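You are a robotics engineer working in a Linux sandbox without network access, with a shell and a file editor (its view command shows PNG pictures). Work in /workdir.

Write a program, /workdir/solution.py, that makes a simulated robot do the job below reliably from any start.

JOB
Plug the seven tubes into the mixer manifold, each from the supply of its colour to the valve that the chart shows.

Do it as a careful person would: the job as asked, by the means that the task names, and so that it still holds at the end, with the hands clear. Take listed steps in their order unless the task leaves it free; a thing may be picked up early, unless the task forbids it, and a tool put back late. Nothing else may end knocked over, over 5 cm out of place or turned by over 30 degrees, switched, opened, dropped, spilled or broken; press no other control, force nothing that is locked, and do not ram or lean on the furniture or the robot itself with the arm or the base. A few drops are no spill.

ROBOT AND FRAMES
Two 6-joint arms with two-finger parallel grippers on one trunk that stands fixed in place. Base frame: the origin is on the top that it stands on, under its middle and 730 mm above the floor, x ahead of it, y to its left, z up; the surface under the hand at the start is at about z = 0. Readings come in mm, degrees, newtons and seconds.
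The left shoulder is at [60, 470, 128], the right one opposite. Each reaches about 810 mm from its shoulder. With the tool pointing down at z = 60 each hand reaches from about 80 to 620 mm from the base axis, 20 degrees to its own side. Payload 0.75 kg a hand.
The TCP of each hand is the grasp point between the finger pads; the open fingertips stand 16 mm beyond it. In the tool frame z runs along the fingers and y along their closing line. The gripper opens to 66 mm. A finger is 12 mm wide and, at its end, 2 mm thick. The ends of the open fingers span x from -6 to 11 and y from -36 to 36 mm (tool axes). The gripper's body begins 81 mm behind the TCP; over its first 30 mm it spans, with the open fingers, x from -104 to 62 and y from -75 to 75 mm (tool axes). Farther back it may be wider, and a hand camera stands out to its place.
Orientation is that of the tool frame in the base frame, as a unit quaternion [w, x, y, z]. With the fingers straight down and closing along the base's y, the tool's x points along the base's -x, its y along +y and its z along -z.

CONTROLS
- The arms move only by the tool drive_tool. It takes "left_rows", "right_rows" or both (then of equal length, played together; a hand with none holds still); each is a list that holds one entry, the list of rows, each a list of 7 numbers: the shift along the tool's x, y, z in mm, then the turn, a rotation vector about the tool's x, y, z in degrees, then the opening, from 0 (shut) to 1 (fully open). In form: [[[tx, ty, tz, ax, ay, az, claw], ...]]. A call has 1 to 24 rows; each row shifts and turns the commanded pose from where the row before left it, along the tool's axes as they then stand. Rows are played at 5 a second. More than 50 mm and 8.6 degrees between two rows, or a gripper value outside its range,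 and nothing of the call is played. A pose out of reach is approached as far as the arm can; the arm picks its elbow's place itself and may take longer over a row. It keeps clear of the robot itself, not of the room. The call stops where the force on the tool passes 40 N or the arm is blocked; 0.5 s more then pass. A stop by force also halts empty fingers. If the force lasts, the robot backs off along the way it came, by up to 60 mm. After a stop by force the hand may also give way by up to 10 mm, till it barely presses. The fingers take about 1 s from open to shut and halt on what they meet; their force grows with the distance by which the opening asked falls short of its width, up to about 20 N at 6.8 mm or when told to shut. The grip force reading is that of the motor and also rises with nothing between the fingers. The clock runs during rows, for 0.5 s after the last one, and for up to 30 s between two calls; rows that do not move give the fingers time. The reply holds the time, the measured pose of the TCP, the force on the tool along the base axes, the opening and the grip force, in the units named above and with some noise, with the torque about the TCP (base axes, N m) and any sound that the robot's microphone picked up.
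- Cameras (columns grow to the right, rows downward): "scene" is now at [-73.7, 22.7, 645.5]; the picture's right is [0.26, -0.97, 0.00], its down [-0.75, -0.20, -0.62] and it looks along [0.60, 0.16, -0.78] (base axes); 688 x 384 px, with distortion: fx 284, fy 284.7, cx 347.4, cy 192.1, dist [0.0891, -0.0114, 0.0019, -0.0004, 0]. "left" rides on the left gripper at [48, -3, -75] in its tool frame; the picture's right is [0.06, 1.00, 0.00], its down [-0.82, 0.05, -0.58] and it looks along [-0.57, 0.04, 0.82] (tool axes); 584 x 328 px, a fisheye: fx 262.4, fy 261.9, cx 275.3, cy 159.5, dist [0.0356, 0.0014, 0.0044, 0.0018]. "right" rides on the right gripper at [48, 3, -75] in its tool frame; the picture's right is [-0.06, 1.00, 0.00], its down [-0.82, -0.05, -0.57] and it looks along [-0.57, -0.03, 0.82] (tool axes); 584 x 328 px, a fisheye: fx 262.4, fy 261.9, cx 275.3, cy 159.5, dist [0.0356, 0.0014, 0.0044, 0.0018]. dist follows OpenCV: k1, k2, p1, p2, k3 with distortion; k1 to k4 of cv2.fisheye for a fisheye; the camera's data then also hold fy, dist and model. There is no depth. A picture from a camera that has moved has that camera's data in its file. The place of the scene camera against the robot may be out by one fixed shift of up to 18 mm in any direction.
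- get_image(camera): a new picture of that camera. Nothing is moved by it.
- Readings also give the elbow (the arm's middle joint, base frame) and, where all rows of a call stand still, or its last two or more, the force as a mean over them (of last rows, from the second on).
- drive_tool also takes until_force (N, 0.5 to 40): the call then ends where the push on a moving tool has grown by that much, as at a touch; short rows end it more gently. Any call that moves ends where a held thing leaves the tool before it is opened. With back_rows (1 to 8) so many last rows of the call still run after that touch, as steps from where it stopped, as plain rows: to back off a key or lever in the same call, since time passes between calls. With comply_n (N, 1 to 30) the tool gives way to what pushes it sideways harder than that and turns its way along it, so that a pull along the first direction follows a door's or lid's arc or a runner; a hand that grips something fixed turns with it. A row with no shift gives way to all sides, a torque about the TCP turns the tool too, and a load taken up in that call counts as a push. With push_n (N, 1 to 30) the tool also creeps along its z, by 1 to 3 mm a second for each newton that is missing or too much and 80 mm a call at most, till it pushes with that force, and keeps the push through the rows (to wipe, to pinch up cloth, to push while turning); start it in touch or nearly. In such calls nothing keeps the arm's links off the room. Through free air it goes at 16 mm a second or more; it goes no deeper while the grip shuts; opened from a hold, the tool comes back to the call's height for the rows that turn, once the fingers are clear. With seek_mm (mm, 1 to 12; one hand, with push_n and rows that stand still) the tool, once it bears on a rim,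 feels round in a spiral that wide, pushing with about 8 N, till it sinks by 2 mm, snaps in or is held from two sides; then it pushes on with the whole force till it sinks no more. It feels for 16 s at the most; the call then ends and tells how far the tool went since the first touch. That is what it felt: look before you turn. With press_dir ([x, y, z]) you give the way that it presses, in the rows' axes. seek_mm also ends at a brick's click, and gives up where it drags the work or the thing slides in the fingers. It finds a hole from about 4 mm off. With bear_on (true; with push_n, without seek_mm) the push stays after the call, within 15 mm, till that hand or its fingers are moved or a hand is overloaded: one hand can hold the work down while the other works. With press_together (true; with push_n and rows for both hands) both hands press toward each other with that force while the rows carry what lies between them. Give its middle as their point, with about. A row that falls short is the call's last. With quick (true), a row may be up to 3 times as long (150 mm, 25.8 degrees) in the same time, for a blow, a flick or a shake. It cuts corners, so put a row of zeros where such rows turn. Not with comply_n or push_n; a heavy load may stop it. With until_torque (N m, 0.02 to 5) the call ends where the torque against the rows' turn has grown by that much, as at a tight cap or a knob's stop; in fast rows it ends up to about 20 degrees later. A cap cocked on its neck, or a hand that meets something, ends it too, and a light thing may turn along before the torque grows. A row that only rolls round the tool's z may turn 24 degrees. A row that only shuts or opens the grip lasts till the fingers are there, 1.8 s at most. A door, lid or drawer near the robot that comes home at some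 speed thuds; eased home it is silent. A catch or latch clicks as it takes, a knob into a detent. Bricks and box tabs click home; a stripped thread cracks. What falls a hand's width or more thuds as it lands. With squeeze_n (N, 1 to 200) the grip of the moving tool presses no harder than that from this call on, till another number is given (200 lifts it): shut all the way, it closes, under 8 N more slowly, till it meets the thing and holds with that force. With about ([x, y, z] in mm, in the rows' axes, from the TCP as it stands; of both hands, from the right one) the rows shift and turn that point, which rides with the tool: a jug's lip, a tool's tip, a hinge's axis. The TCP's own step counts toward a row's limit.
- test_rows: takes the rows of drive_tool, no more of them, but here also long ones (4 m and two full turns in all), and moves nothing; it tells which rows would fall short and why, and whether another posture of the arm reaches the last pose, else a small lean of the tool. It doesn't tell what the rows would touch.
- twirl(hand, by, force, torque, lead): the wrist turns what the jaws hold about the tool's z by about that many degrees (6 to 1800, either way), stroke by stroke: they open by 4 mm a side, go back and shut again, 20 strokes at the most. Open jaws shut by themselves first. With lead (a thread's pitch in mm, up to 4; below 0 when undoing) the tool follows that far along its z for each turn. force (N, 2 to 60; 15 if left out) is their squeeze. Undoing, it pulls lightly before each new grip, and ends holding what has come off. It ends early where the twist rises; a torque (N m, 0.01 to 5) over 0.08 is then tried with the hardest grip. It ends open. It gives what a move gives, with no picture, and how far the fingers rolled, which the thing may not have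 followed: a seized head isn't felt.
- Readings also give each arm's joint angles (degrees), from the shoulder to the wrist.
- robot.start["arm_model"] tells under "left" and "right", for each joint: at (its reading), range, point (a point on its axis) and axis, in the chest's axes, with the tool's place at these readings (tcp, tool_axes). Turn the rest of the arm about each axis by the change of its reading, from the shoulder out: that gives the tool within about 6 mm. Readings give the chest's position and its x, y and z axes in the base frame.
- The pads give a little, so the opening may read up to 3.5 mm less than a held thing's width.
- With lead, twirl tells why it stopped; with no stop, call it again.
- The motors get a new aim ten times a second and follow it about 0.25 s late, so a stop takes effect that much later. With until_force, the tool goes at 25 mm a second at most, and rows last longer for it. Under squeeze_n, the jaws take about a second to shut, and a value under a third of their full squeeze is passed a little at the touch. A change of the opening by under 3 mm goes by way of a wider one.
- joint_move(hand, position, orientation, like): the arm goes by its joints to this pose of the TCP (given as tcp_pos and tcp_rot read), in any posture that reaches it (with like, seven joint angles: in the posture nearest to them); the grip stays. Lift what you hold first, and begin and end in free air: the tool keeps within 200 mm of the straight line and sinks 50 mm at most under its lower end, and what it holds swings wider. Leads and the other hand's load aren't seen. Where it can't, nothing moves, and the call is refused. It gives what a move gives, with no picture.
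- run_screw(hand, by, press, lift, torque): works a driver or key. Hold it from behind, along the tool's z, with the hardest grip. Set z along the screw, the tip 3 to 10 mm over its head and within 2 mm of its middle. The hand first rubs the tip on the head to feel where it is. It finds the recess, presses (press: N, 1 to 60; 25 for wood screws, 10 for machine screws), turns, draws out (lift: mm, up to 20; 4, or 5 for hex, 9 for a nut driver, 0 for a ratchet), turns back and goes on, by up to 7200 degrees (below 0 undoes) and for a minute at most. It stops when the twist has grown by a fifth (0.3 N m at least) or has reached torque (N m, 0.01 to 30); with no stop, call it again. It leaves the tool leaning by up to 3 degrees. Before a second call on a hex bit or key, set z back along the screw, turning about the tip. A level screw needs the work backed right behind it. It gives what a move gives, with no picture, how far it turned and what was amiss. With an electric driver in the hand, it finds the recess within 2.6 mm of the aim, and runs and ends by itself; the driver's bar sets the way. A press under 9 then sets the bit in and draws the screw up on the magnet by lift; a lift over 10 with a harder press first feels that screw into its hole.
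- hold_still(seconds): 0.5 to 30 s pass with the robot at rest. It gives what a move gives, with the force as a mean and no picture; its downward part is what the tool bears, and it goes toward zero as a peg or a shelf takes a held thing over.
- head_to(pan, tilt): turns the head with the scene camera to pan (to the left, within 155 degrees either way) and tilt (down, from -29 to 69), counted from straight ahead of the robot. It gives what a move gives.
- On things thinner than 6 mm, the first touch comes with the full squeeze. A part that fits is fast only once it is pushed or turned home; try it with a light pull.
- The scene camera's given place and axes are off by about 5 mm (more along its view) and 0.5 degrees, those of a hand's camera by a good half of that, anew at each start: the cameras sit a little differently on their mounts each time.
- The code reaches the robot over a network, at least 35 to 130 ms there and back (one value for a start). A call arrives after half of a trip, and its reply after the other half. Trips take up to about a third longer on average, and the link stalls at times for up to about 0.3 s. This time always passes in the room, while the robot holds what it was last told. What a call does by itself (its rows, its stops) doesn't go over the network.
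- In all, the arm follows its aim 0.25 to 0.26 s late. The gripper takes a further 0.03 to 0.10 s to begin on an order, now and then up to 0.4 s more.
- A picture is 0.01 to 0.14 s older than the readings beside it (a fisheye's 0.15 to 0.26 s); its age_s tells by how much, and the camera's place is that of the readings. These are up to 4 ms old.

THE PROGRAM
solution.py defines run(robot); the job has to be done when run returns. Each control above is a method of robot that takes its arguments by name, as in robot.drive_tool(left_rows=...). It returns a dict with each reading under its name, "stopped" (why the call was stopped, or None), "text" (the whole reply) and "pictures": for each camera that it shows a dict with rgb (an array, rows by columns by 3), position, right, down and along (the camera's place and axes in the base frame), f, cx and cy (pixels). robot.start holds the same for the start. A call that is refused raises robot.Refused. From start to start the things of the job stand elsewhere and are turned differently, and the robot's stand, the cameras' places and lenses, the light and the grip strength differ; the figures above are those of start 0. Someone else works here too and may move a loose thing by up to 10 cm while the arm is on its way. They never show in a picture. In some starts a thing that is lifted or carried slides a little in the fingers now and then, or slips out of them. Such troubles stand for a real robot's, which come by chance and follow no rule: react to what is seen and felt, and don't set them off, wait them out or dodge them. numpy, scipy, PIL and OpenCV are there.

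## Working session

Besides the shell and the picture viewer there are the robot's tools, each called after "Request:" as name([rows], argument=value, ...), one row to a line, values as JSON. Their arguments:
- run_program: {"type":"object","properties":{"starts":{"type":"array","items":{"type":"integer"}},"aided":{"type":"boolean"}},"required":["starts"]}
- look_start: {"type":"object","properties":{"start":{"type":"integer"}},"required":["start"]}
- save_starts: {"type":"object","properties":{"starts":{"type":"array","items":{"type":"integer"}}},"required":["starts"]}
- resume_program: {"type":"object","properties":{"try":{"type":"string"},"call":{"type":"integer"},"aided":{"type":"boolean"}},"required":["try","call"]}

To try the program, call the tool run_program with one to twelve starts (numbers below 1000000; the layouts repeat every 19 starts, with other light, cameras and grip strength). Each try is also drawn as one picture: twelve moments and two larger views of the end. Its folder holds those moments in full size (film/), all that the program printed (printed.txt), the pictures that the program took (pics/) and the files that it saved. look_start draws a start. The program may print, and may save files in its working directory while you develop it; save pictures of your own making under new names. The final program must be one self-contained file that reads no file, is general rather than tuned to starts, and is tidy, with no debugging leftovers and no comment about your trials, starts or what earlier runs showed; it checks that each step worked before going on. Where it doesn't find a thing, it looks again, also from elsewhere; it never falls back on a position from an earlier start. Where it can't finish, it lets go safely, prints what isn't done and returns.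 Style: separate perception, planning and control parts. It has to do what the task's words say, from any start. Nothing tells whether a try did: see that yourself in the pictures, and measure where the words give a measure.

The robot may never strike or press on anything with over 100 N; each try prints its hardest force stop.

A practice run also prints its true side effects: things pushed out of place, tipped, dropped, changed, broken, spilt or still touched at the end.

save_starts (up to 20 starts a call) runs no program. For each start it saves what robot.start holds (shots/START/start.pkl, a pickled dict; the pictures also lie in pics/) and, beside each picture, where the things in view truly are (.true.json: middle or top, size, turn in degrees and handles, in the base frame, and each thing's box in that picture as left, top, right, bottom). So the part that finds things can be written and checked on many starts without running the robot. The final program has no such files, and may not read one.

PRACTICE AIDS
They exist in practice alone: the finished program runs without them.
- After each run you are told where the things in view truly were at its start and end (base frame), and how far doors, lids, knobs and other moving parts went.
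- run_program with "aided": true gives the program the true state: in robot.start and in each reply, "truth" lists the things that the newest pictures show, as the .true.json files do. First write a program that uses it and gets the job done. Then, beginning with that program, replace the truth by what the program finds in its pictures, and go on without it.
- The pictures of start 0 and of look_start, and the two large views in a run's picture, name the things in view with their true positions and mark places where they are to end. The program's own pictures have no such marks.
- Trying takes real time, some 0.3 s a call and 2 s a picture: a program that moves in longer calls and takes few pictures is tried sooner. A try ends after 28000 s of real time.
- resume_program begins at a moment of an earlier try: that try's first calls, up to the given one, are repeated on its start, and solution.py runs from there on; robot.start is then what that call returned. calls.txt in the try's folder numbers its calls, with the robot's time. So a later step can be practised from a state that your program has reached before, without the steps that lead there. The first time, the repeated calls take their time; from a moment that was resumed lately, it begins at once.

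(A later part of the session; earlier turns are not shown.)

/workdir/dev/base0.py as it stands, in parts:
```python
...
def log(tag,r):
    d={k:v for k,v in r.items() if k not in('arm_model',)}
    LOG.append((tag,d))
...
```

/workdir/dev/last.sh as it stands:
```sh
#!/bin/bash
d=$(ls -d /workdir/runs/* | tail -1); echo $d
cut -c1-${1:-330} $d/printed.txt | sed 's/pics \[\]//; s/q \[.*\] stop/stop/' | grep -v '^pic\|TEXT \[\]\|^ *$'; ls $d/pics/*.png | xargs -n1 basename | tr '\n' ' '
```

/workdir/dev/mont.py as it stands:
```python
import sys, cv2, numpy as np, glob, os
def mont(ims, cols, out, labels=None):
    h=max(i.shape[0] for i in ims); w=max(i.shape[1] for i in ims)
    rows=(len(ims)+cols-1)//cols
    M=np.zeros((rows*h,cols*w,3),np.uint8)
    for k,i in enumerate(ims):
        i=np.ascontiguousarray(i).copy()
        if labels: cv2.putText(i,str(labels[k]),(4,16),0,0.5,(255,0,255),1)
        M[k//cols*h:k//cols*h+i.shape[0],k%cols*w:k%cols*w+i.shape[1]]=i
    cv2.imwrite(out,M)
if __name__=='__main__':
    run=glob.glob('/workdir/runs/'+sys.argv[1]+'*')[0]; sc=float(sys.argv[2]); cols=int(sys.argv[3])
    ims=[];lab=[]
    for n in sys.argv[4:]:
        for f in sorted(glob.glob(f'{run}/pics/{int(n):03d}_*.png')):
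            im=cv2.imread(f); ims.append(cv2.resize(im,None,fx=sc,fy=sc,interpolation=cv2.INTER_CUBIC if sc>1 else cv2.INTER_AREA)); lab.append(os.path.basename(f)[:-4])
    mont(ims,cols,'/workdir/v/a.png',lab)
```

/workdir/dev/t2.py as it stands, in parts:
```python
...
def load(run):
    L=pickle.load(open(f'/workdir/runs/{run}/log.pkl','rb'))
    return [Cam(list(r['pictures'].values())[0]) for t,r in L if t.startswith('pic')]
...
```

```bash
/workdir/dev/last.sh 300 | grep -v '^ t \|^settle'; cd /workdir; python3 dev/mont.py 009 1.3 2 $(ls runs/009*/pics/*.png | xargs -n1 basename | cut -c1-3 | grep -v 000)
```

```text
/workdir/runs/009_start0
jgo [ 2.23  0.8  -3.76] [54.9, 54.9, 0.0, 22.3, 46.5, 125.0, -105.4] [  55.02   55.7    20.41   47.79  125.87 -104.62]
[([349.0, -1.0, 5.0], None, None, None), ([227.0, 3.0, 8.0], 89.0, 90, [0.0, 15.0]), ([471.0, -5.0, 7.0], 88.0, 90, [0.0, 15.0])]
tip [-19.03   0.27  34.98]
jgo [-1.7 -2.  -9.7] [35.3, -11.2, 0.0, 113.7, 40.2, 57.8, 108.7] [ 34.73 -11.76 112.41  39.8   59.21 109.91]
TILT 0 0 [(-176, 160, -24, 3), (-176, 161, -24, 3), (-176, 164, -20, 3), (-175, 162, -26, 3), (-175, 159, -32, 3)]
TILT 3 -90 [(-170, 163, -28, 3), (-169, 156, -37, 3), (-169, 158, -35, 3), (-168, 158, -36, 3), (-168, 158, -36, 3)]
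TILT 3 -135 [(-169, 157, -42, 4), (-169, 155, -42, 4), (-169, 157, -40, 4), (-170, 157, -40, 4), (-170, 158, -39, 4)]
TILT 3 180 [(-172, 159, -37, 4), (-173, 159, -38, 4), (-173, 158, -41, 4), (-173, 159, -41, 4), (-173, 158, -41, 4)]
TILT 5 180 [(-174, 154, -49, 6), (-174, 155, -49, 6), (-174, 156, -48, 6), (-174, 157, -48, 6), (-174, 156, -48, 6)]
TILT 2 180 [(-173, 162, -37, 4), (-173, 158, -42, 4), (-174, 158, -41, 4), (-174, 158, -43, 4), (-174, 157, -43, 4)]
TILT 0 0 [(-173, 158, -35, 2), (-173, 160, -34, 2), (-173, 158, -38, 2), (-173, 156, -39, 2), (-173, 157, -40, 2)]
TILT 3 90 [(-179, 169, -26, 4), (179, 165, -32, 4), (179, 164, -33, 4), (179, 164, -34, 4), (179, 163, -35, 4)]
TILT 3 0 [(-171, 151, -39, 2), (-173, 156, -32, 2), (-173, 157, -32, 2), (-173, 149, -42, 2), (-173, 153, -37, 2)]
TILT 0 0 [(-173, 150, -47, 1), (-173, 158, -38, 1), (-173, 159, -35, 1), (-174, 153, -43, 1), (-173, 156, -40, 1)]
[([359.0, 163.0, 92.0], None, None, None), ([435.0, 173.0, 62.0], 1.0, 7, [39.0, 85.0]), ([274.0, 155.0, 20.0], -166.0, 35, [-3.0, 42.0])]
000_left.png 000_right.png 000_scene.png 005_left.png 009_left.png 011_left.png 089_left.png 090_scene.png 092_left.png 
```

View /workdir/v/a.png

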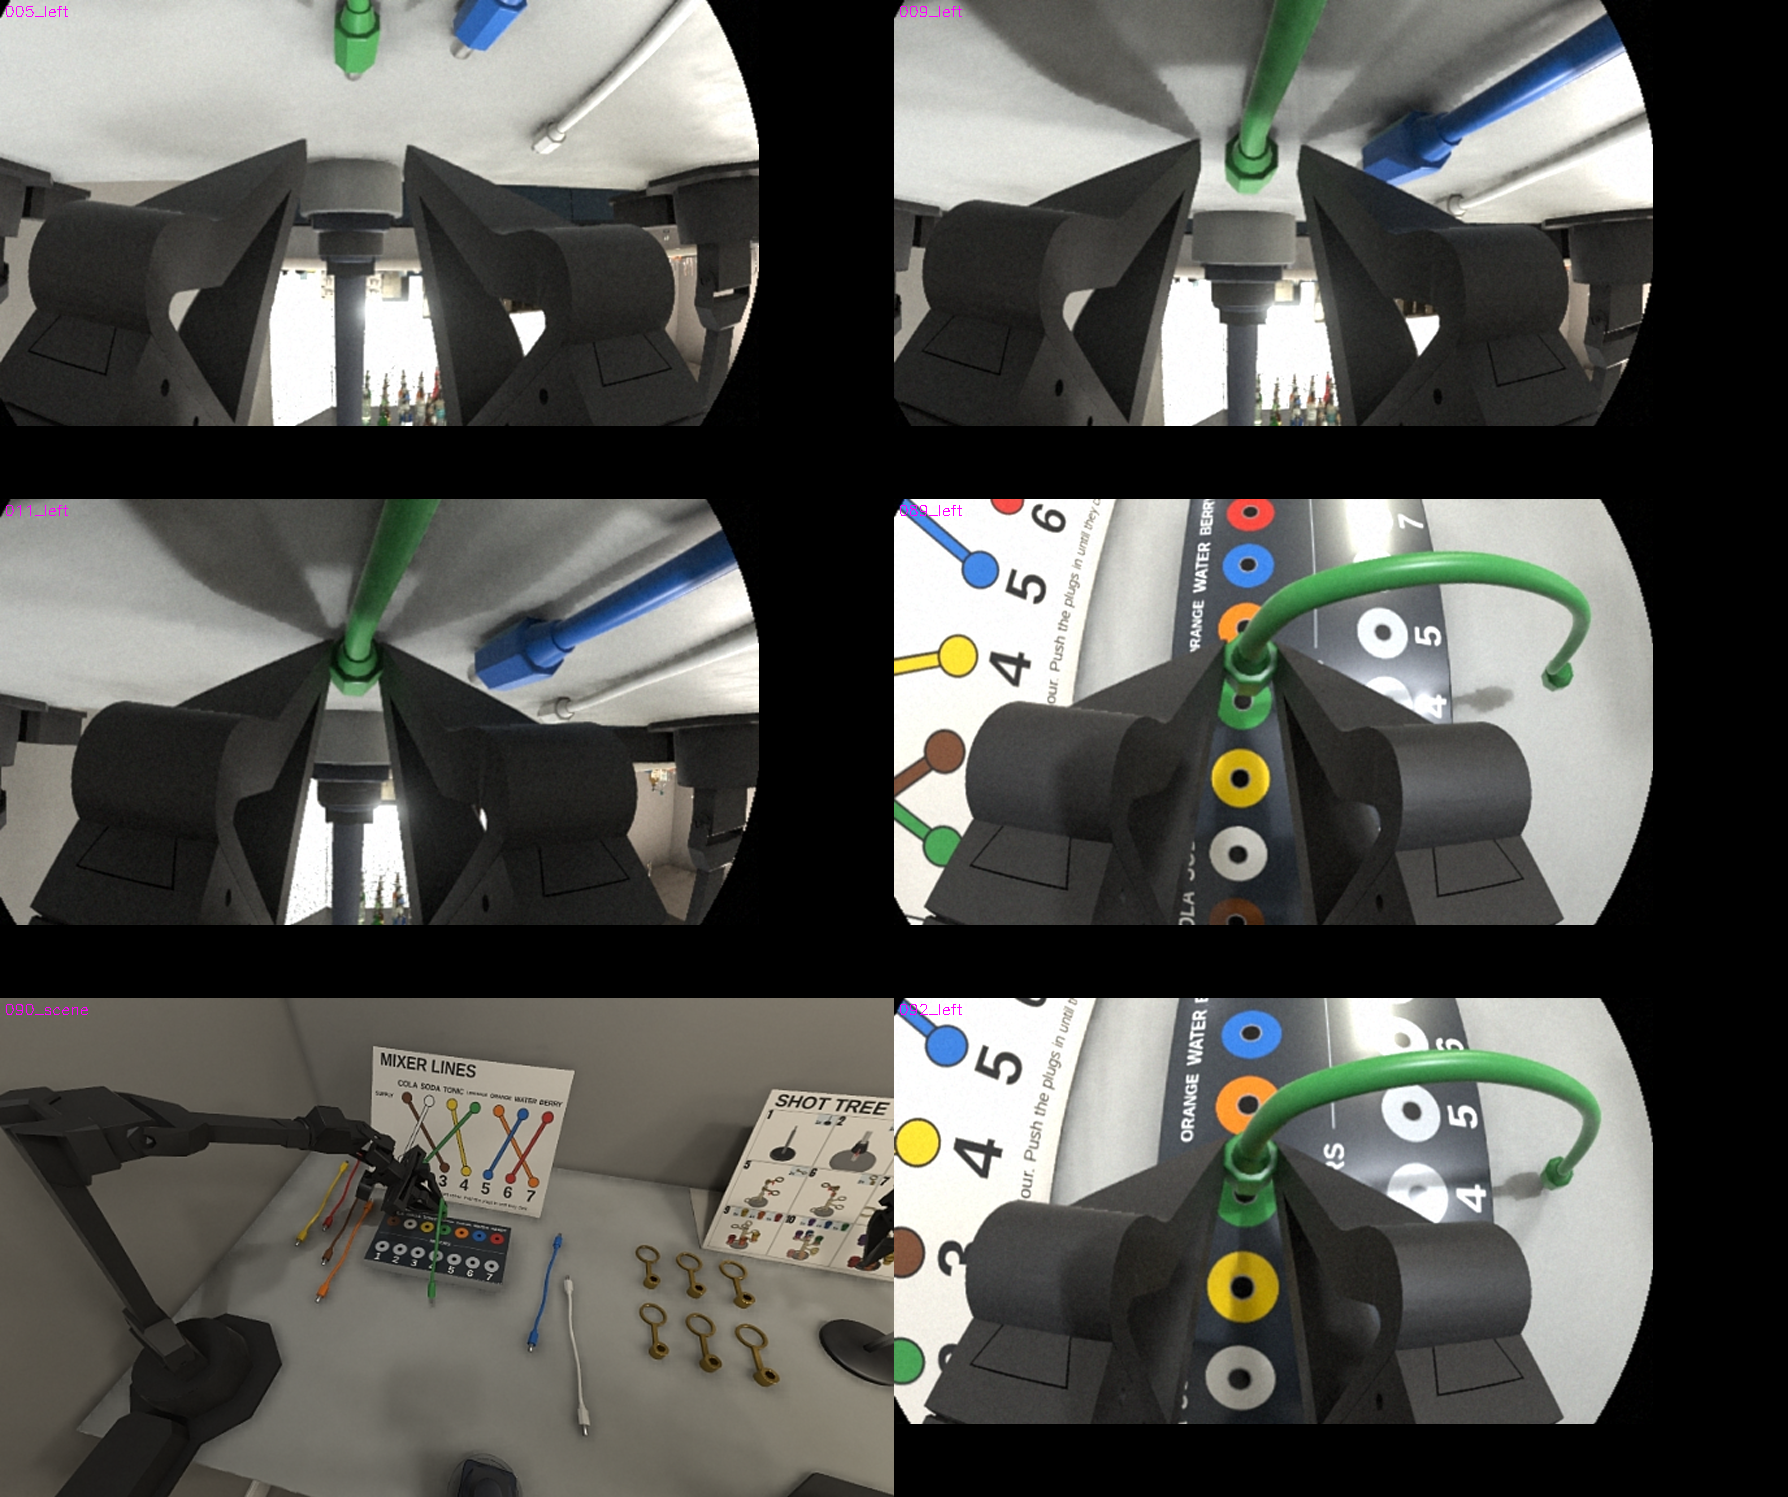

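```bash
mkdir -p /workdir/src && cd /workdir/src && cat > 00_head.py <<'EOF'
"""Plugs seven tubes into the mixer manifold as its chart shows.

Each tube is first laid out on the free table in front of the manifold. The left hand takes one
plug at a slant, so that its camera looks along the plug, and presses it into the supply; the
other plug then hangs toward the robot, where it is taken in the same way and pressed into the
valve. Lengths are in mm and angles in degrees.
"""
import re
from dataclasses import dataclass

import cv2
import numpy as np
from scipy import ndimage
from scipy.optimize import least_squares, linear_sum_assignment
from scipy.spatial.transform import Rotation

# ======================================================================================
# Geometry
# ======================================================================================

X, Y, Z = np.eye(3)


class Setback(Exception):
    """A step did not work; the job goes on from what is then seen."""


def unit(v):
    v = np.asarray(v, float)
    return v / np.maximum(np.linalg.norm(v, axis=-1, keepdims=True), 1e-9)


def turn(axis, degrees):
    return Rotation.from_rotvec(unit(axis) * np.radians(degrees)).as_matrix()


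def turn_by(vector):
    return Rotation.from_rotvec(vector, degrees=True).as_matrix()


def turn_vector(rotation):
    return Rotation.from_matrix(rotation).as_rotvec(degrees=True)


def heading(degrees):
    a = np.radians(degrees)
    return np.stack([np.cos(a), np.sin(a), np.zeros_like(a)], -1)


def bearing(v):
    return np.degrees(np.arctan2(v[..., 1], v[..., 0]))


def wrap(degrees):
    return (degrees + 180.0) % 360.0 - 180.0


def angle_between(a, b):
    return np.degrees(np.arccos(np.clip(np.sum(unit(a) * unit(b), -1), -1, 1)))


def turn_onto(a, b):
    """The smallest rotation that takes direction a to direction b."""
    return turn(np.cross(a, b), angle_between(a, b))


@dataclass
class Pose:
    p: np.ndarray
    R: np.ndarray

    def __call__(self, points):
        return np.asarray(points, float) @ self.R.T + self.p

    def __mul__(self, other):
        return Pose(self(other.p), self.R @ other.R)

    def inverse(self):
        return Pose(-self.R.T @ self.p, self.R.T)

    def local(self, points):
        return (np.asarray(points, float) - self.p) @ self.R

    def shifted(self, by):
        return Pose(self.p + by, self.R)


# ======================================================================================
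# The things of the job
# ======================================================================================

# Manifold frame: origin in the middle of its top, x from the valves to the supplies.
SUPPLY, VALVE = 0, 1
SOCKETS = np.array([[[x, 38.0 * (3 - i), 0.0] for i in range(7)] for x in (36.0, -36.0)])
RING_RADIUS, HOLE_RADIUS = 14.1, 4.2
MANIFOLD_HEIGHT = 32.0
MANIFOLD_HALF = np.array([70.0, 141.0])
EOF
cat > 10_camera.py <<'EOF'


# ======================================================================================
# Perception
# ======================================================================================

def sample(image, uv):
    """Bilinear image values at pixel positions of any shape."""
    flat = uv.reshape(-1, 2).astype(np.float32)
    count = len(flat)
    grid = np.resize(flat, (-(-count // 1024), 1024, 2))
    values = cv2.remap(image, grid, None, cv2.INTER_LINEAR)
    return values.reshape((-1,) + image.shape[2:])[:count].reshape(uv.shape[:-1] + image.shape[2:])


def blur(image, sigma):
    return cv2.GaussianBlur(image.astype(np.float32), (0, 0), sigma)


class View:
    """A picture with the model of its camera."""

    def __init__(self, picture, shift=0.0):
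        self.rgb = np.asarray(picture["rgb"], np.uint8)
        u, _, vt = np.linalg.svd(np.array([picture[k] for k in ("right", "down", "along")], float).T)
        self.pose = Pose(np.array(picture["position"], float) + shift, u @ vt)
        self.focal = np.array([picture["f"], picture.get("fy", picture["f"])], float)
        self.centre = np.array([picture["cx"], picture["cy"]], float)
        self.dist = np.resize(np.append(picture.get("dist", []), np.zeros(5)), 5)
        self.fisheye = picture.get("model") == "fisheye"
        self.clear = np.pad(np.ones(np.array(self.rgb.shape[:2]) - 4, np.float32), 2)

    def project(self, points):
        x, y, z = np.moveaxis(self.pose.local(points), -1, 0)
        d = self.dist
        if self.fisheye:
            r = np.hypot(x, y) + 1e-9
            t = np.arctan2(r, z)
            t2 = t * t
            k = t * (1 + t2 * (d[0] + t2 * (d[1] + t2 * (d[2] + t2 * d[3])))) / r
            a, b = x * k, y * k
        else:
            z = np.maximum(z, 0.5 * np.hypot(x, y))
            x, y = x / z, y / z
            r2 = x * x + y * y
            k = 1 + r2 * (d[0] + r2 * (d[1] + r2 * d[4]))
            a = x * k + 2 * d[2] * x * y + d[3] * (r2 + 2 * x * x)
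            b = y * k + d[2] * (r2 + 2 * y * y) + 2 * d[3] * x * y
        return np.stack([a, b], -1) * self.focal + self.centre

    def sees(self, points):
        return sample(self.clear, self.project(points)) > 0.99


def level_grid(x_range, y_range, z, step):
    xs, ys = np.meshgrid(np.arange(*x_range, step), np.arange(*y_range, step), indexing="ij")
    return np.stack([xs, ys, np.full(xs.shape, z)], -1).astype(float)
EOF
cat > 11_manifold.py <<'EOF'


# ---- The manifold ----

def find_manifold(view):
    """Searches the whole table for the two rows of rings; None if they are not in view."""
    step = 2.0
    grid = level_grid((60, 720), (-400, 640), MANIFOLD_HEIGHT, step)
    uv = view.project(grid)
    top = sample(blur(view.rgb, 0.6), uv)
    radius = np.hypot(*np.mgrid[-10:11, -10:11]) * step
    ring = blur((radius > HOLE_RADIUS) & (radius < RING_RADIUS), 0.7)
    light = np.log(top.max(-1) + 15)
    match = np.pad(cv2.matchTemplate(light, ring, cv2.TM_CCOEFF_NORMED), 10)
    match = blur(cv2.dilate(np.clip(match, 0, 1) ** 3 * sample(view.clear, uv), np.ones((3, 3))), 0.8)
    best, pose = 2.5, None
    for yaw in np.arange(-90, 90, 1.5):
        R = turn(Z, yaw)
        offsets = np.round(SOCKETS.reshape(-1, 3) @ R.T / step).astype(int)
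        votes = sum(np.roll(match, (-i, -j), (0, 1)) for i, j, _ in offsets)
        if votes.max() > best:
            best, pose = votes.max(), Pose(grid[np.unravel_index(votes.argmax(), votes.shape)], R)
    if pose is None:
        return None
    colourful = np.ptp(ring_colours(view, pose), axis=-1).mean(-1)
    if colourful[VALVE] > colourful[SUPPLY]:
        pose = Pose(pose.p, pose.R @ turn(Z, 180))
    return fit_manifold(view, pose, reach=3, slack=(15.0, 3.0 if view.fisheye else 0.4))


def ring_colours(view, pose):
    spots = SOCKETS[:, :, None] + 9.5 * heading(np.arange(0, 360, 20))
    return np.median(sample(view.rgb, view.project(pose(spots))), axis=2)


def ring_outline(taken):
    """Points on the rings' borders, with the directions that lead from ring to dark."""
    points, outward = [], []
    for socket in np.ndindex(2, 7):
        spokes = heading(np.arange(0, 360, 10))
        points.append(SOCKETS[socket] + RING_RADIUS * spokes)
        outward.append(spokes)
        if socket not in taken:
            points.append(SOCKETS[socket] + HOLE_RADIUS * spokes[::3])
            outward.append(-spokes[::3])
    return np.concatenate(points), np.concatenate(outward)


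def fit_manifold(view, guess, taken=(), reach=14, slack=(6.0, 2.5)):
    """Fits the ring borders near a guess; slack is how far (mm, degrees) that is trusted."""
    points, outward = ring_outline(taken)
    rgb = blur(view.rgb, 0.6)
    light = rgb.max(-1) + 0.5 * np.maximum(rgb[..., 0] - rgb[..., 2], 0)

    def profile(pose, base, offsets):
        uv = view.project(pose(base[..., None, :] + offsets[:, None] * outward[:, None]))
        return uv, sample(light, uv), sample(view.clear, uv).min(-1) > 0.99

    shifts = level_grid((-reach, reach + 1), (-reach, reach + 1), 0, 1.5).reshape(-1, 3)
    _, values, seen = profile(guess, points + shifts[:, None], np.array([-2.0, 2.0]))
    contrast = np.clip(np.log((values[..., 0] + 10) / (values[..., 1] + 10)), -0.3, 0.5)
    x = np.append(shifts[(contrast * seen).sum(-1).argmax()], np.zeros(3))
    pivot = points[seen.any(0)].mean(0) if seen.any() else np.zeros(3)

    def moved(x):
        R = turn_by(x[3:])
        return guess * Pose(x[:3] + pivot - R @ pivot, R)

    rows = np.arange(len(points))
    for span in (4.0, 3.0, 2.5, 2.5):
        uv, values, seen = profile(moved(x), points, np.linspace(-span, span, 21))
        fall = values[:, :-2] - values[:, 2:]
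        k = fall[:, 1:-1].argmax(1) + 1
        a, b, c = fall[rows, k - 1], fall[rows, k], fall[rows, k + 1]
        part = np.clip(0.5 * (a - c) / np.minimum(a - 2 * b + c, -1e-3), -1, 1)
        edge = uv[rows, k + 1] + part[:, None] * (uv[rows, k + 2] - uv[rows, k]) / 2
        along = view.project(moved(x)(points + np.cross(Z, outward))) - uv[:, 10]
        normal = unit(along[:, ::-1] * [1, -1])
        good = seen & (values[:, :3].mean(1) > 1.25 * values[:, -3:].mean(1) + 8)
        if good.sum() < 25:
            return None

        def misfit(x):
            return ((view.project(moved(x)(points[good])) - edge[good]) * normal[good]).sum(1)

        def residuals(x):
            r, soft = misfit(x), span / 5
            return np.concatenate([np.sign(r) * soft * np.sqrt(np.log1p((r / soft) ** 2)),
                                   x[:3] / slack[0], x[3:] / slack[1]])

        x = least_squares(residuals, x, max_nfev=25).x
    agree = np.sum(np.abs(misfit(x)) < 0.9)
    return moved(x) if agree >= max(25, 0.25 * seen.sum()) else None
EOF
cat > /workdir/dev/lib.py <<'EOF'
import glob,pickle,sys,os,json
for _f in sorted(glob.glob('/workdir/src/*.py')): exec(compile(open(_f).read(),_f,'exec'))
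sys.path.append('/workdir/dev')
from mont import mont
np.set_printoptions(precision=2,suppress=True,linewidth=200)
def shot(s): return pickle.load(open(f'/workdir/shots/{s}/start.pkl','rb'))
def up(rgb,k): return cv2.resize(np.ascontiguousarray(rgb[:,:,::-1]),None,fx=k,fy=k,interpolation=cv2.INTER_CUBIC)
def dots(im,uv,k,col=(255,0,255),r=1,off=(0,0)):
    for u in uv.reshape(-1,2):
        if np.all(np.abs(u)<5000): cv2.circle(im,tuple(int(v) for v in np.round((u-off+.5)*k-.5)),r,col,-1)
EOF
cd ../dev && cat > t4.py <<'EOF'
from lib import *
import time
ims=[]
for s in range(20):
    d=shot(s); v=View(d['pictures']['scene']); t=time.time(); M=find_manifold(v)
    Ml=find_manifold(View(d['pictures']['left']))
    print(s,None if M is None else (M.p,turn_vector(M.R)),None if Ml is None else (Ml.p-M.p,turn_vector(Ml.R)),round(time.time()-t,1))
    ims.append(sample(v.rgb,v.project(M(level_grid((-100,100),(-170,170),0,0.5))))[::-1,::-1].astype(float))
cv2.imwrite('../v/a.png',np.mean(ims,0)[:,:,::-1])
EOF
python3 t4.py
```

```text
0 (array([395.83, 172.61,  50.13]), array([0.32, 0.  , 2.21])) (array([  9.79,   8.16, -26.06]), array([0.93, 0.59, 2.64])) 0.6
1 (array([350.84, 178.5 ,  41.38]), array([-0.08, -0.09,  3.1 ])) (array([-33.03,  14.71, -20.  ]), array([ 2.03, -1.24, -1.92])) 0.6
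2 (array([395.44, 189.74,  46.3 ]), array([ 0.28, -0.03,  5.4 ])) (array([ -1.14,  -4.1 , -10.9 ]), array([-1.12,  1.77,  7.52])) 0.6
3 (array([418.35, 193.69,  42.34]), array([ 0.22,  0.07, -6.19])) (array([-16.82,  -7.96, -16.41]), array([  0.58,   0.29, -11.59])) 0.5
4 (array([369.59, 187.66,  39.48]), array([-0.25,  0.05, 10.92])) (array([-3.37, -7.13, -4.81]), array([-1.87,  0.51, 11.2 ])) 0.7
5 (array([275.9 , 175.26,  42.28]), array([-0.19,  0.07, -5.49])) (array([-13.85,  22.83, -21.37]), array([ 2.92,  0.99, -7.57])) 0.7
6 (array([430.12, 190.38,  44.43]), array([ 0.08,  0.01, -5.21])) None 0.6
7 (array([381.08, 198.83,  41.4 ]), array([-0.19, -0.01, -2.33])) (array([ 38.04,  -2.8 , -17.25]), array([  1.45,  -3.56, 174.72])) 0.5
8 (array([339.78, 197.86,  34.8 ]), array([-0.14, -0.12, -1.74])) (array([-32.44, -16.02,  -2.19]), array([-2.48,  2.82, -4.54])) 0.6
9 (array([336.91, 194.75,  40.99]), array([ -0.07,   0.02, -15.8 ])) (array([-13.65, -20.44,   1.33]), array([ -2.91,  -0.26, -17.66])) 0.6
10 (array([389.95, 186.98,  36.29]), array([-0.07, -0.05,  3.92])) (array([-18.89, -15.93,   0.79]), array([-2.4 ,  1.1 ,  2.72])) 0.5
11 (array([365.26, 190.33,  38.22]), array([0.06, 0.01, 1.23])) (array([23.47,  2.8 , -6.74]), array([ 0.4 , -1.53,  3.85])) 0.5
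12 (array([398.54, 172.61,  46.05]), array([ 0.13,  0.03, -3.34])) (array([ -5.34,   0.77, -13.83]), array([-0.75,  0.18, -3.99])) 0.8
13 (array([372.38, 199.14,  49.34]), array([0.17, 0.04, 6.19])) (array([-12.65,  -7.42, -20.75]), array([ 0.01, -0.3 ,  3.72])) 0.8
14 (array([340.93, 186.43,  39.56]), array([-0.22, -0.2 , -1.6 ])) (array([-15.02,   3.16, -10.75]), array([ 0.42, -0.02, -6.32])) 0.6
15 (array([386.65, 197.19,  41.69]), array([ 0.24,  0.08, -1.21])) (array([-16.22, -17.49,  -7.01]), array([-0.25, -0.42, -3.76])) 0.6
16 (array([357.06, 186.98,  39.02]), array([ 0.03,  0.07, 10.92])) (array([ 11.09,   7.66, -15.82]), array([ 1.22, -0.65, 13.33])) 0.6
17 (array([428.59, 179.68,  47.15]), array([ 0.2 , -0.19, -7.77])) (array([-4.34, -6.45,  4.72]), array([-3.15, -1.59, -6.45])) 0.7
18 (array([373.79, 184.71,  45.01]), array([-0.38, -0.27,  3.71])) (array([-17.4 ,  -3.15, -15.94]), array([-0.59,  1.75,  6.8 ])) 0.6
19 (array([409.3 , 169.08,  44.69]), array([ 0.31, -0.05,  2.23])) (array([ -5.85,   6.77, -23.15]), array([1.  , 1.04, 2.41])) 0.6[ WARN:0@14.032] global loadsave.cpp:1063 imwrite_ Unsupported depth image for selected encoder is fallbacked to CV_8U.
```

View /workdir/v/a.png

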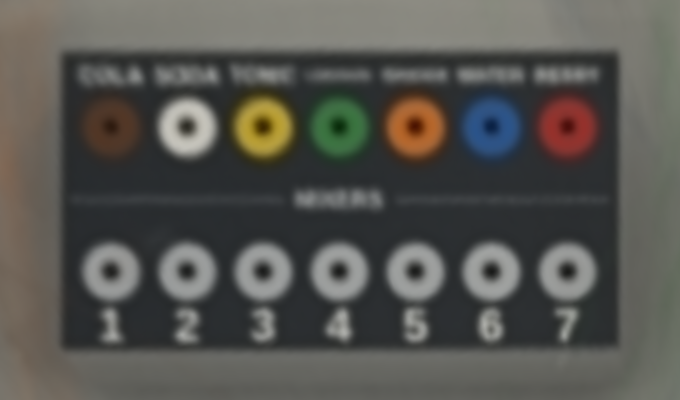

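```bash
cd /workdir; ls; ls src dev runs; cat src/00_head.py src/10_camera.py src/11_manifold.py
```

```text
dev
pics
runs
shots
solution.py
src
start0
v
dev:
base0.py
cam0.py
e1.py
e2.py
e3.py
e4.py
e5.py
e6.py
e7.py
ex0.py
kin0.py
last.sh
lib.py
mont.py
t1.py
t2.py
t3.py
t4.py

runs:
002_start1
003_start0
004_start0
005_start0
006_start0
007_start0
008_start0
009_start0

src:
00_head.py
10_camera.py
11_manifold.py
"""Plugs seven tubes into the mixer manifold as its chart shows.

Each tube is first laid out on the free table in front of the manifold. The left hand takes one
plug at a slant, so that its camera looks along the plug, and presses it into the supply; the
other plug then hangs toward the robot, where it is taken in the same way and pressed into the
valve. Lengths are in mm and angles in degrees.
"""
import re
from dataclasses import dataclass

import cv2
import numpy as np
from scipy import ndimage
from scipy.optimize import least_squares, linear_sum_assignment
from scipy.spatial.transform import Rotation

# ======================================================================================
# Geometry
# ======================================================================================

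X, Y, Z = np.eye(3)


class Setback(Exception):
    """A step did not work; the job goes on from what is then seen."""


def unit(v):
    v = np.asarray(v, float)
    return v / np.maximum(np.linalg.norm(v, axis=-1, keepdims=True), 1e-9)


def turn(axis, degrees):
    return Rotation.from_rotvec(unit(axis) * np.radians(degrees)).as_matrix()


def turn_by(vector):
    return Rotation.from_rotvec(vector, degrees=True).as_matrix()


def turn_vector(rotation):
    return Rotation.from_matrix(rotation).as_rotvec(degrees=True)


def heading(degrees):
    a = np.radians(degrees)
    return np.stack([np.cos(a), np.sin(a), np.zeros_like(a)], -1)


def bearing(v):
    return np.degrees(np.arctan2(v[..., 1], v[..., 0]))


def wrap(degrees):
    return (degrees + 180.0) % 360.0 - 180.0


def angle_between(a, b):
    return np.degrees(np.arccos(np.clip(np.sum(unit(a) * unit(b), -1), -1, 1)))


def turn_onto(a, b):
    """The smallest rotation that takes direction a to direction b."""
    return turn(np.cross(a, b), angle_between(a, b))


@dataclass
class Pose:
    p: np.ndarray
    R: np.ndarray

    def __call__(self, points):
        return np.asarray(points, float) @ self.R.T + self.p

    def __mul__(self, other):
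        return Pose(self(other.p), self.R @ other.R)

    def inverse(self):
        return Pose(-self.R.T @ self.p, self.R.T)

    def local(self, points):
        return (np.asarray(points, float) - self.p) @ self.R

    def shifted(self, by):
        return Pose(self.p + by, self.R)


# ======================================================================================
# The things of the job
# ======================================================================================

# Manifold frame: origin in the middle of its top, x from the valves to the supplies.
SUPPLY, VALVE = 0, 1
SOCKETS = np.array([[[x, 38.0 * (3 - i), 0.0] for i in range(7)] for x in (36.0, -36.0)])
RING_RADIUS, HOLE_RADIUS = 14.1, 4.2
MANIFOLD_HEIGHT = 32.0
MANIFOLD_HALF = np.array([70.0, 141.0])


# ======================================================================================
# Perception
# ======================================================================================

def sample(image, uv):
    """Bilinear image values at pixel positions of any shape."""
    flat = uv.reshape(-1, 2).astype(np.float32)
    count = len(flat)
    grid = np.resize(flat, (-(-count // 1024), 1024, 2))
    values = cv2.remap(image, grid, None, cv2.INTER_LINEAR)
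    return values.reshape((-1,) + image.shape[2:])[:count].reshape(uv.shape[:-1] + image.shape[2:])


def blur(image, sigma):
    return cv2.GaussianBlur(image.astype(np.float32), (0, 0), sigma)


class View:
    """A picture with the model of its camera."""

    def __init__(self, picture, shift=0.0):
        self.rgb = np.asarray(picture["rgb"], np.uint8)
        u, _, vt = np.linalg.svd(np.array([picture[k] for k in ("right", "down", "along")], float).T)
        self.pose = Pose(np.array(picture["position"], float) + shift, u @ vt)
        self.focal = np.array([picture["f"], picture.get("fy", picture["f"])], float)
        self.centre = np.array([picture["cx"], picture["cy"]], float)
        self.dist = np.resize(np.append(picture.get("dist", []), np.zeros(5)), 5)
        self.fisheye = picture.get("model") == "fisheye"
        self.clear = np.pad(np.ones(np.array(self.rgb.shape[:2]) - 4, np.float32), 2)

    def project(self, points):
        x, y, z = np.moveaxis(self.pose.local(points), -1, 0)
        d = self.dist
        if self.fisheye:
            r = np.hypot(x, y) + 1e-9
            t = np.arctan2(r, z)
            t2 = t * t
            k = t * (1 + t2 * (d[0] + t2 * (d[1] + t2 * (d[2] + t2 * d[3])))) / r
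            a, b = x * k, y * k
        else:
            z = np.maximum(z, 0.5 * np.hypot(x, y))
            x, y = x / z, y / z
            r2 = x * x + y * y
            k = 1 + r2 * (d[0] + r2 * (d[1] + r2 * d[4]))
            a = x * k + 2 * d[2] * x * y + d[3] * (r2 + 2 * x * x)
            b = y * k + d[2] * (r2 + 2 * y * y) + 2 * d[3] * x * y
        return np.stack([a, b], -1) * self.focal + self.centre

    def sees(self, points):
        return sample(self.clear, self.project(points)) > 0.99


def level_grid(x_range, y_range, z, step):
    xs, ys = np.meshgrid(np.arange(*x_range, step), np.arange(*y_range, step), indexing="ij")
    return np.stack([xs, ys, np.full(xs.shape, z)], -1).astype(float)


# ---- The manifold ----

def find_manifold(view):
    """Searches the whole table for the two rows of rings; None if they are not in view."""
    step = 2.0
    grid = level_grid((60, 720), (-400, 640), MANIFOLD_HEIGHT, step)
    uv = view.project(grid)
    top = sample(blur(view.rgb, 0.6), uv)
    radius = np.hypot(*np.mgrid[-10:11, -10:11]) * step
    ring = blur((radius > HOLE_RADIUS) & (radius < RING_RADIUS), 0.7)
    light = np.log(top.max(-1) + 15)
    match = np.pad(cv2.matchTemplate(light, ring, cv2.TM_CCOEFF_NORMED), 10)
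    match = blur(cv2.dilate(np.clip(match, 0, 1) ** 3 * sample(view.clear, uv), np.ones((3, 3))), 0.8)
    best, pose = 2.5, None
    for yaw in np.arange(-90, 90, 1.5):
        R = turn(Z, yaw)
        offsets = np.round(SOCKETS.reshape(-1, 3) @ R.T / step).astype(int)
        votes = sum(np.roll(match, (-i, -j), (0, 1)) for i, j, _ in offsets)
        if votes.max() > best:
            best, pose = votes.max(), Pose(grid[np.unravel_index(votes.argmax(), votes.shape)], R)
    if pose is None:
        return None
    colourful = np.ptp(ring_colours(view, pose), axis=-1).mean(-1)
    if colourful[VALVE] > colourful[SUPPLY]:
        pose = Pose(pose.p, pose.R @ turn(Z, 180))
    return fit_manifold(view, pose, reach=3, slack=(15.0, 3.0 if view.fisheye else 0.4))


def ring_colours(view, pose):
    spots = SOCKETS[:, :, None] + 9.5 * heading(np.arange(0, 360, 20))
    return np.median(sample(view.rgb, view.project(pose(spots))), axis=2)


def ring_outline(taken):
    """Points on the rings' borders, with the directions that lead from ring to dark."""
    points, outward = [], []
    for socket in np.ndindex(2, 7):
        spokes = heading(np.arange(0, 360, 10))
        points.append(SOCKETS[socket] + RING_RADIUS * spokes)
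        outward.append(spokes)
        if socket not in taken:
            points.append(SOCKETS[socket] + HOLE_RADIUS * spokes[::3])
            outward.append(-spokes[::3])
    return np.concatenate(points), np.concatenate(outward)


def fit_manifold(view, guess, taken=(), reach=14, slack=(6.0, 2.5)):
    """Fits the ring borders near a guess; slack is how far (mm, degrees) that is trusted."""
    points, outward = ring_outline(taken)
    rgb = blur(view.rgb, 0.6)
    light = rgb.max(-1) + 0.5 * np.maximum(rgb[..., 0] - rgb[..., 2], 0)

    def profile(pose, base, offsets):
        uv = view.project(pose(base[..., None, :] + offsets[:, None] * outward[:, None]))
        return uv, sample(light, uv), sample(view.clear, uv).min(-1) > 0.99

    shifts = level_grid((-reach, reach + 1), (-reach, reach + 1), 0, 1.5).reshape(-1, 3)
    _, values, seen = profile(guess, points + shifts[:, None], np.array([-2.0, 2.0]))
    contrast = np.clip(np.log((values[..., 0] + 10) / (values[..., 1] + 10)), -0.3, 0.5)
    x = np.append(shifts[(contrast * seen).sum(-1).argmax()], np.zeros(3))
    pivot = points[seen.any(0)].mean(0) if seen.any() else np.zeros(3)

    def moved(x):
        R = turn_by(x[3:])
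        return guess * Pose(x[:3] + pivot - R @ pivot, R)

    rows = np.arange(len(points))
    for span in (4.0, 3.0, 2.5, 2.5):
        uv, values, seen = profile(moved(x), points, np.linspace(-span, span, 21))
        fall = values[:, :-2] - values[:, 2:]
        k = fall[:, 1:-1].argmax(1) + 1
        a, b, c = fall[rows, k - 1], fall[rows, k], fall[rows, k + 1]
        part = np.clip(0.5 * (a - c) / np.minimum(a - 2 * b + c, -1e-3), -1, 1)
        edge = uv[rows, k + 1] + part[:, None] * (uv[rows, k + 2] - uv[rows, k]) / 2
        along = view.project(moved(x)(points + np.cross(Z, outward))) - uv[:, 10]
        normal = unit(along[:, ::-1] * [1, -1])
        good = seen & (values[:, :3].mean(1) > 1.25 * values[:, -3:].mean(1) + 8)
        if good.sum() < 25:
            return None

        def misfit(x):
            return ((view.project(moved(x)(points[good])) - edge[good]) * normal[good]).sum(1)

        def residuals(x):
            r, soft = misfit(x), span / 5
            return np.concatenate([np.sign(r) * soft * np.sqrt(np.log1p((r / soft) ** 2)),
                                   x[:3] / slack[0], x[3:] / slack[1]])

        x = least_squares(residuals, x, max_nfev=25).x
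    agree = np.sum(np.abs(misfit(x)) < 0.9)
    return moved(x) if agree >= max(25, 0.25 * seen.sum()) else None
```

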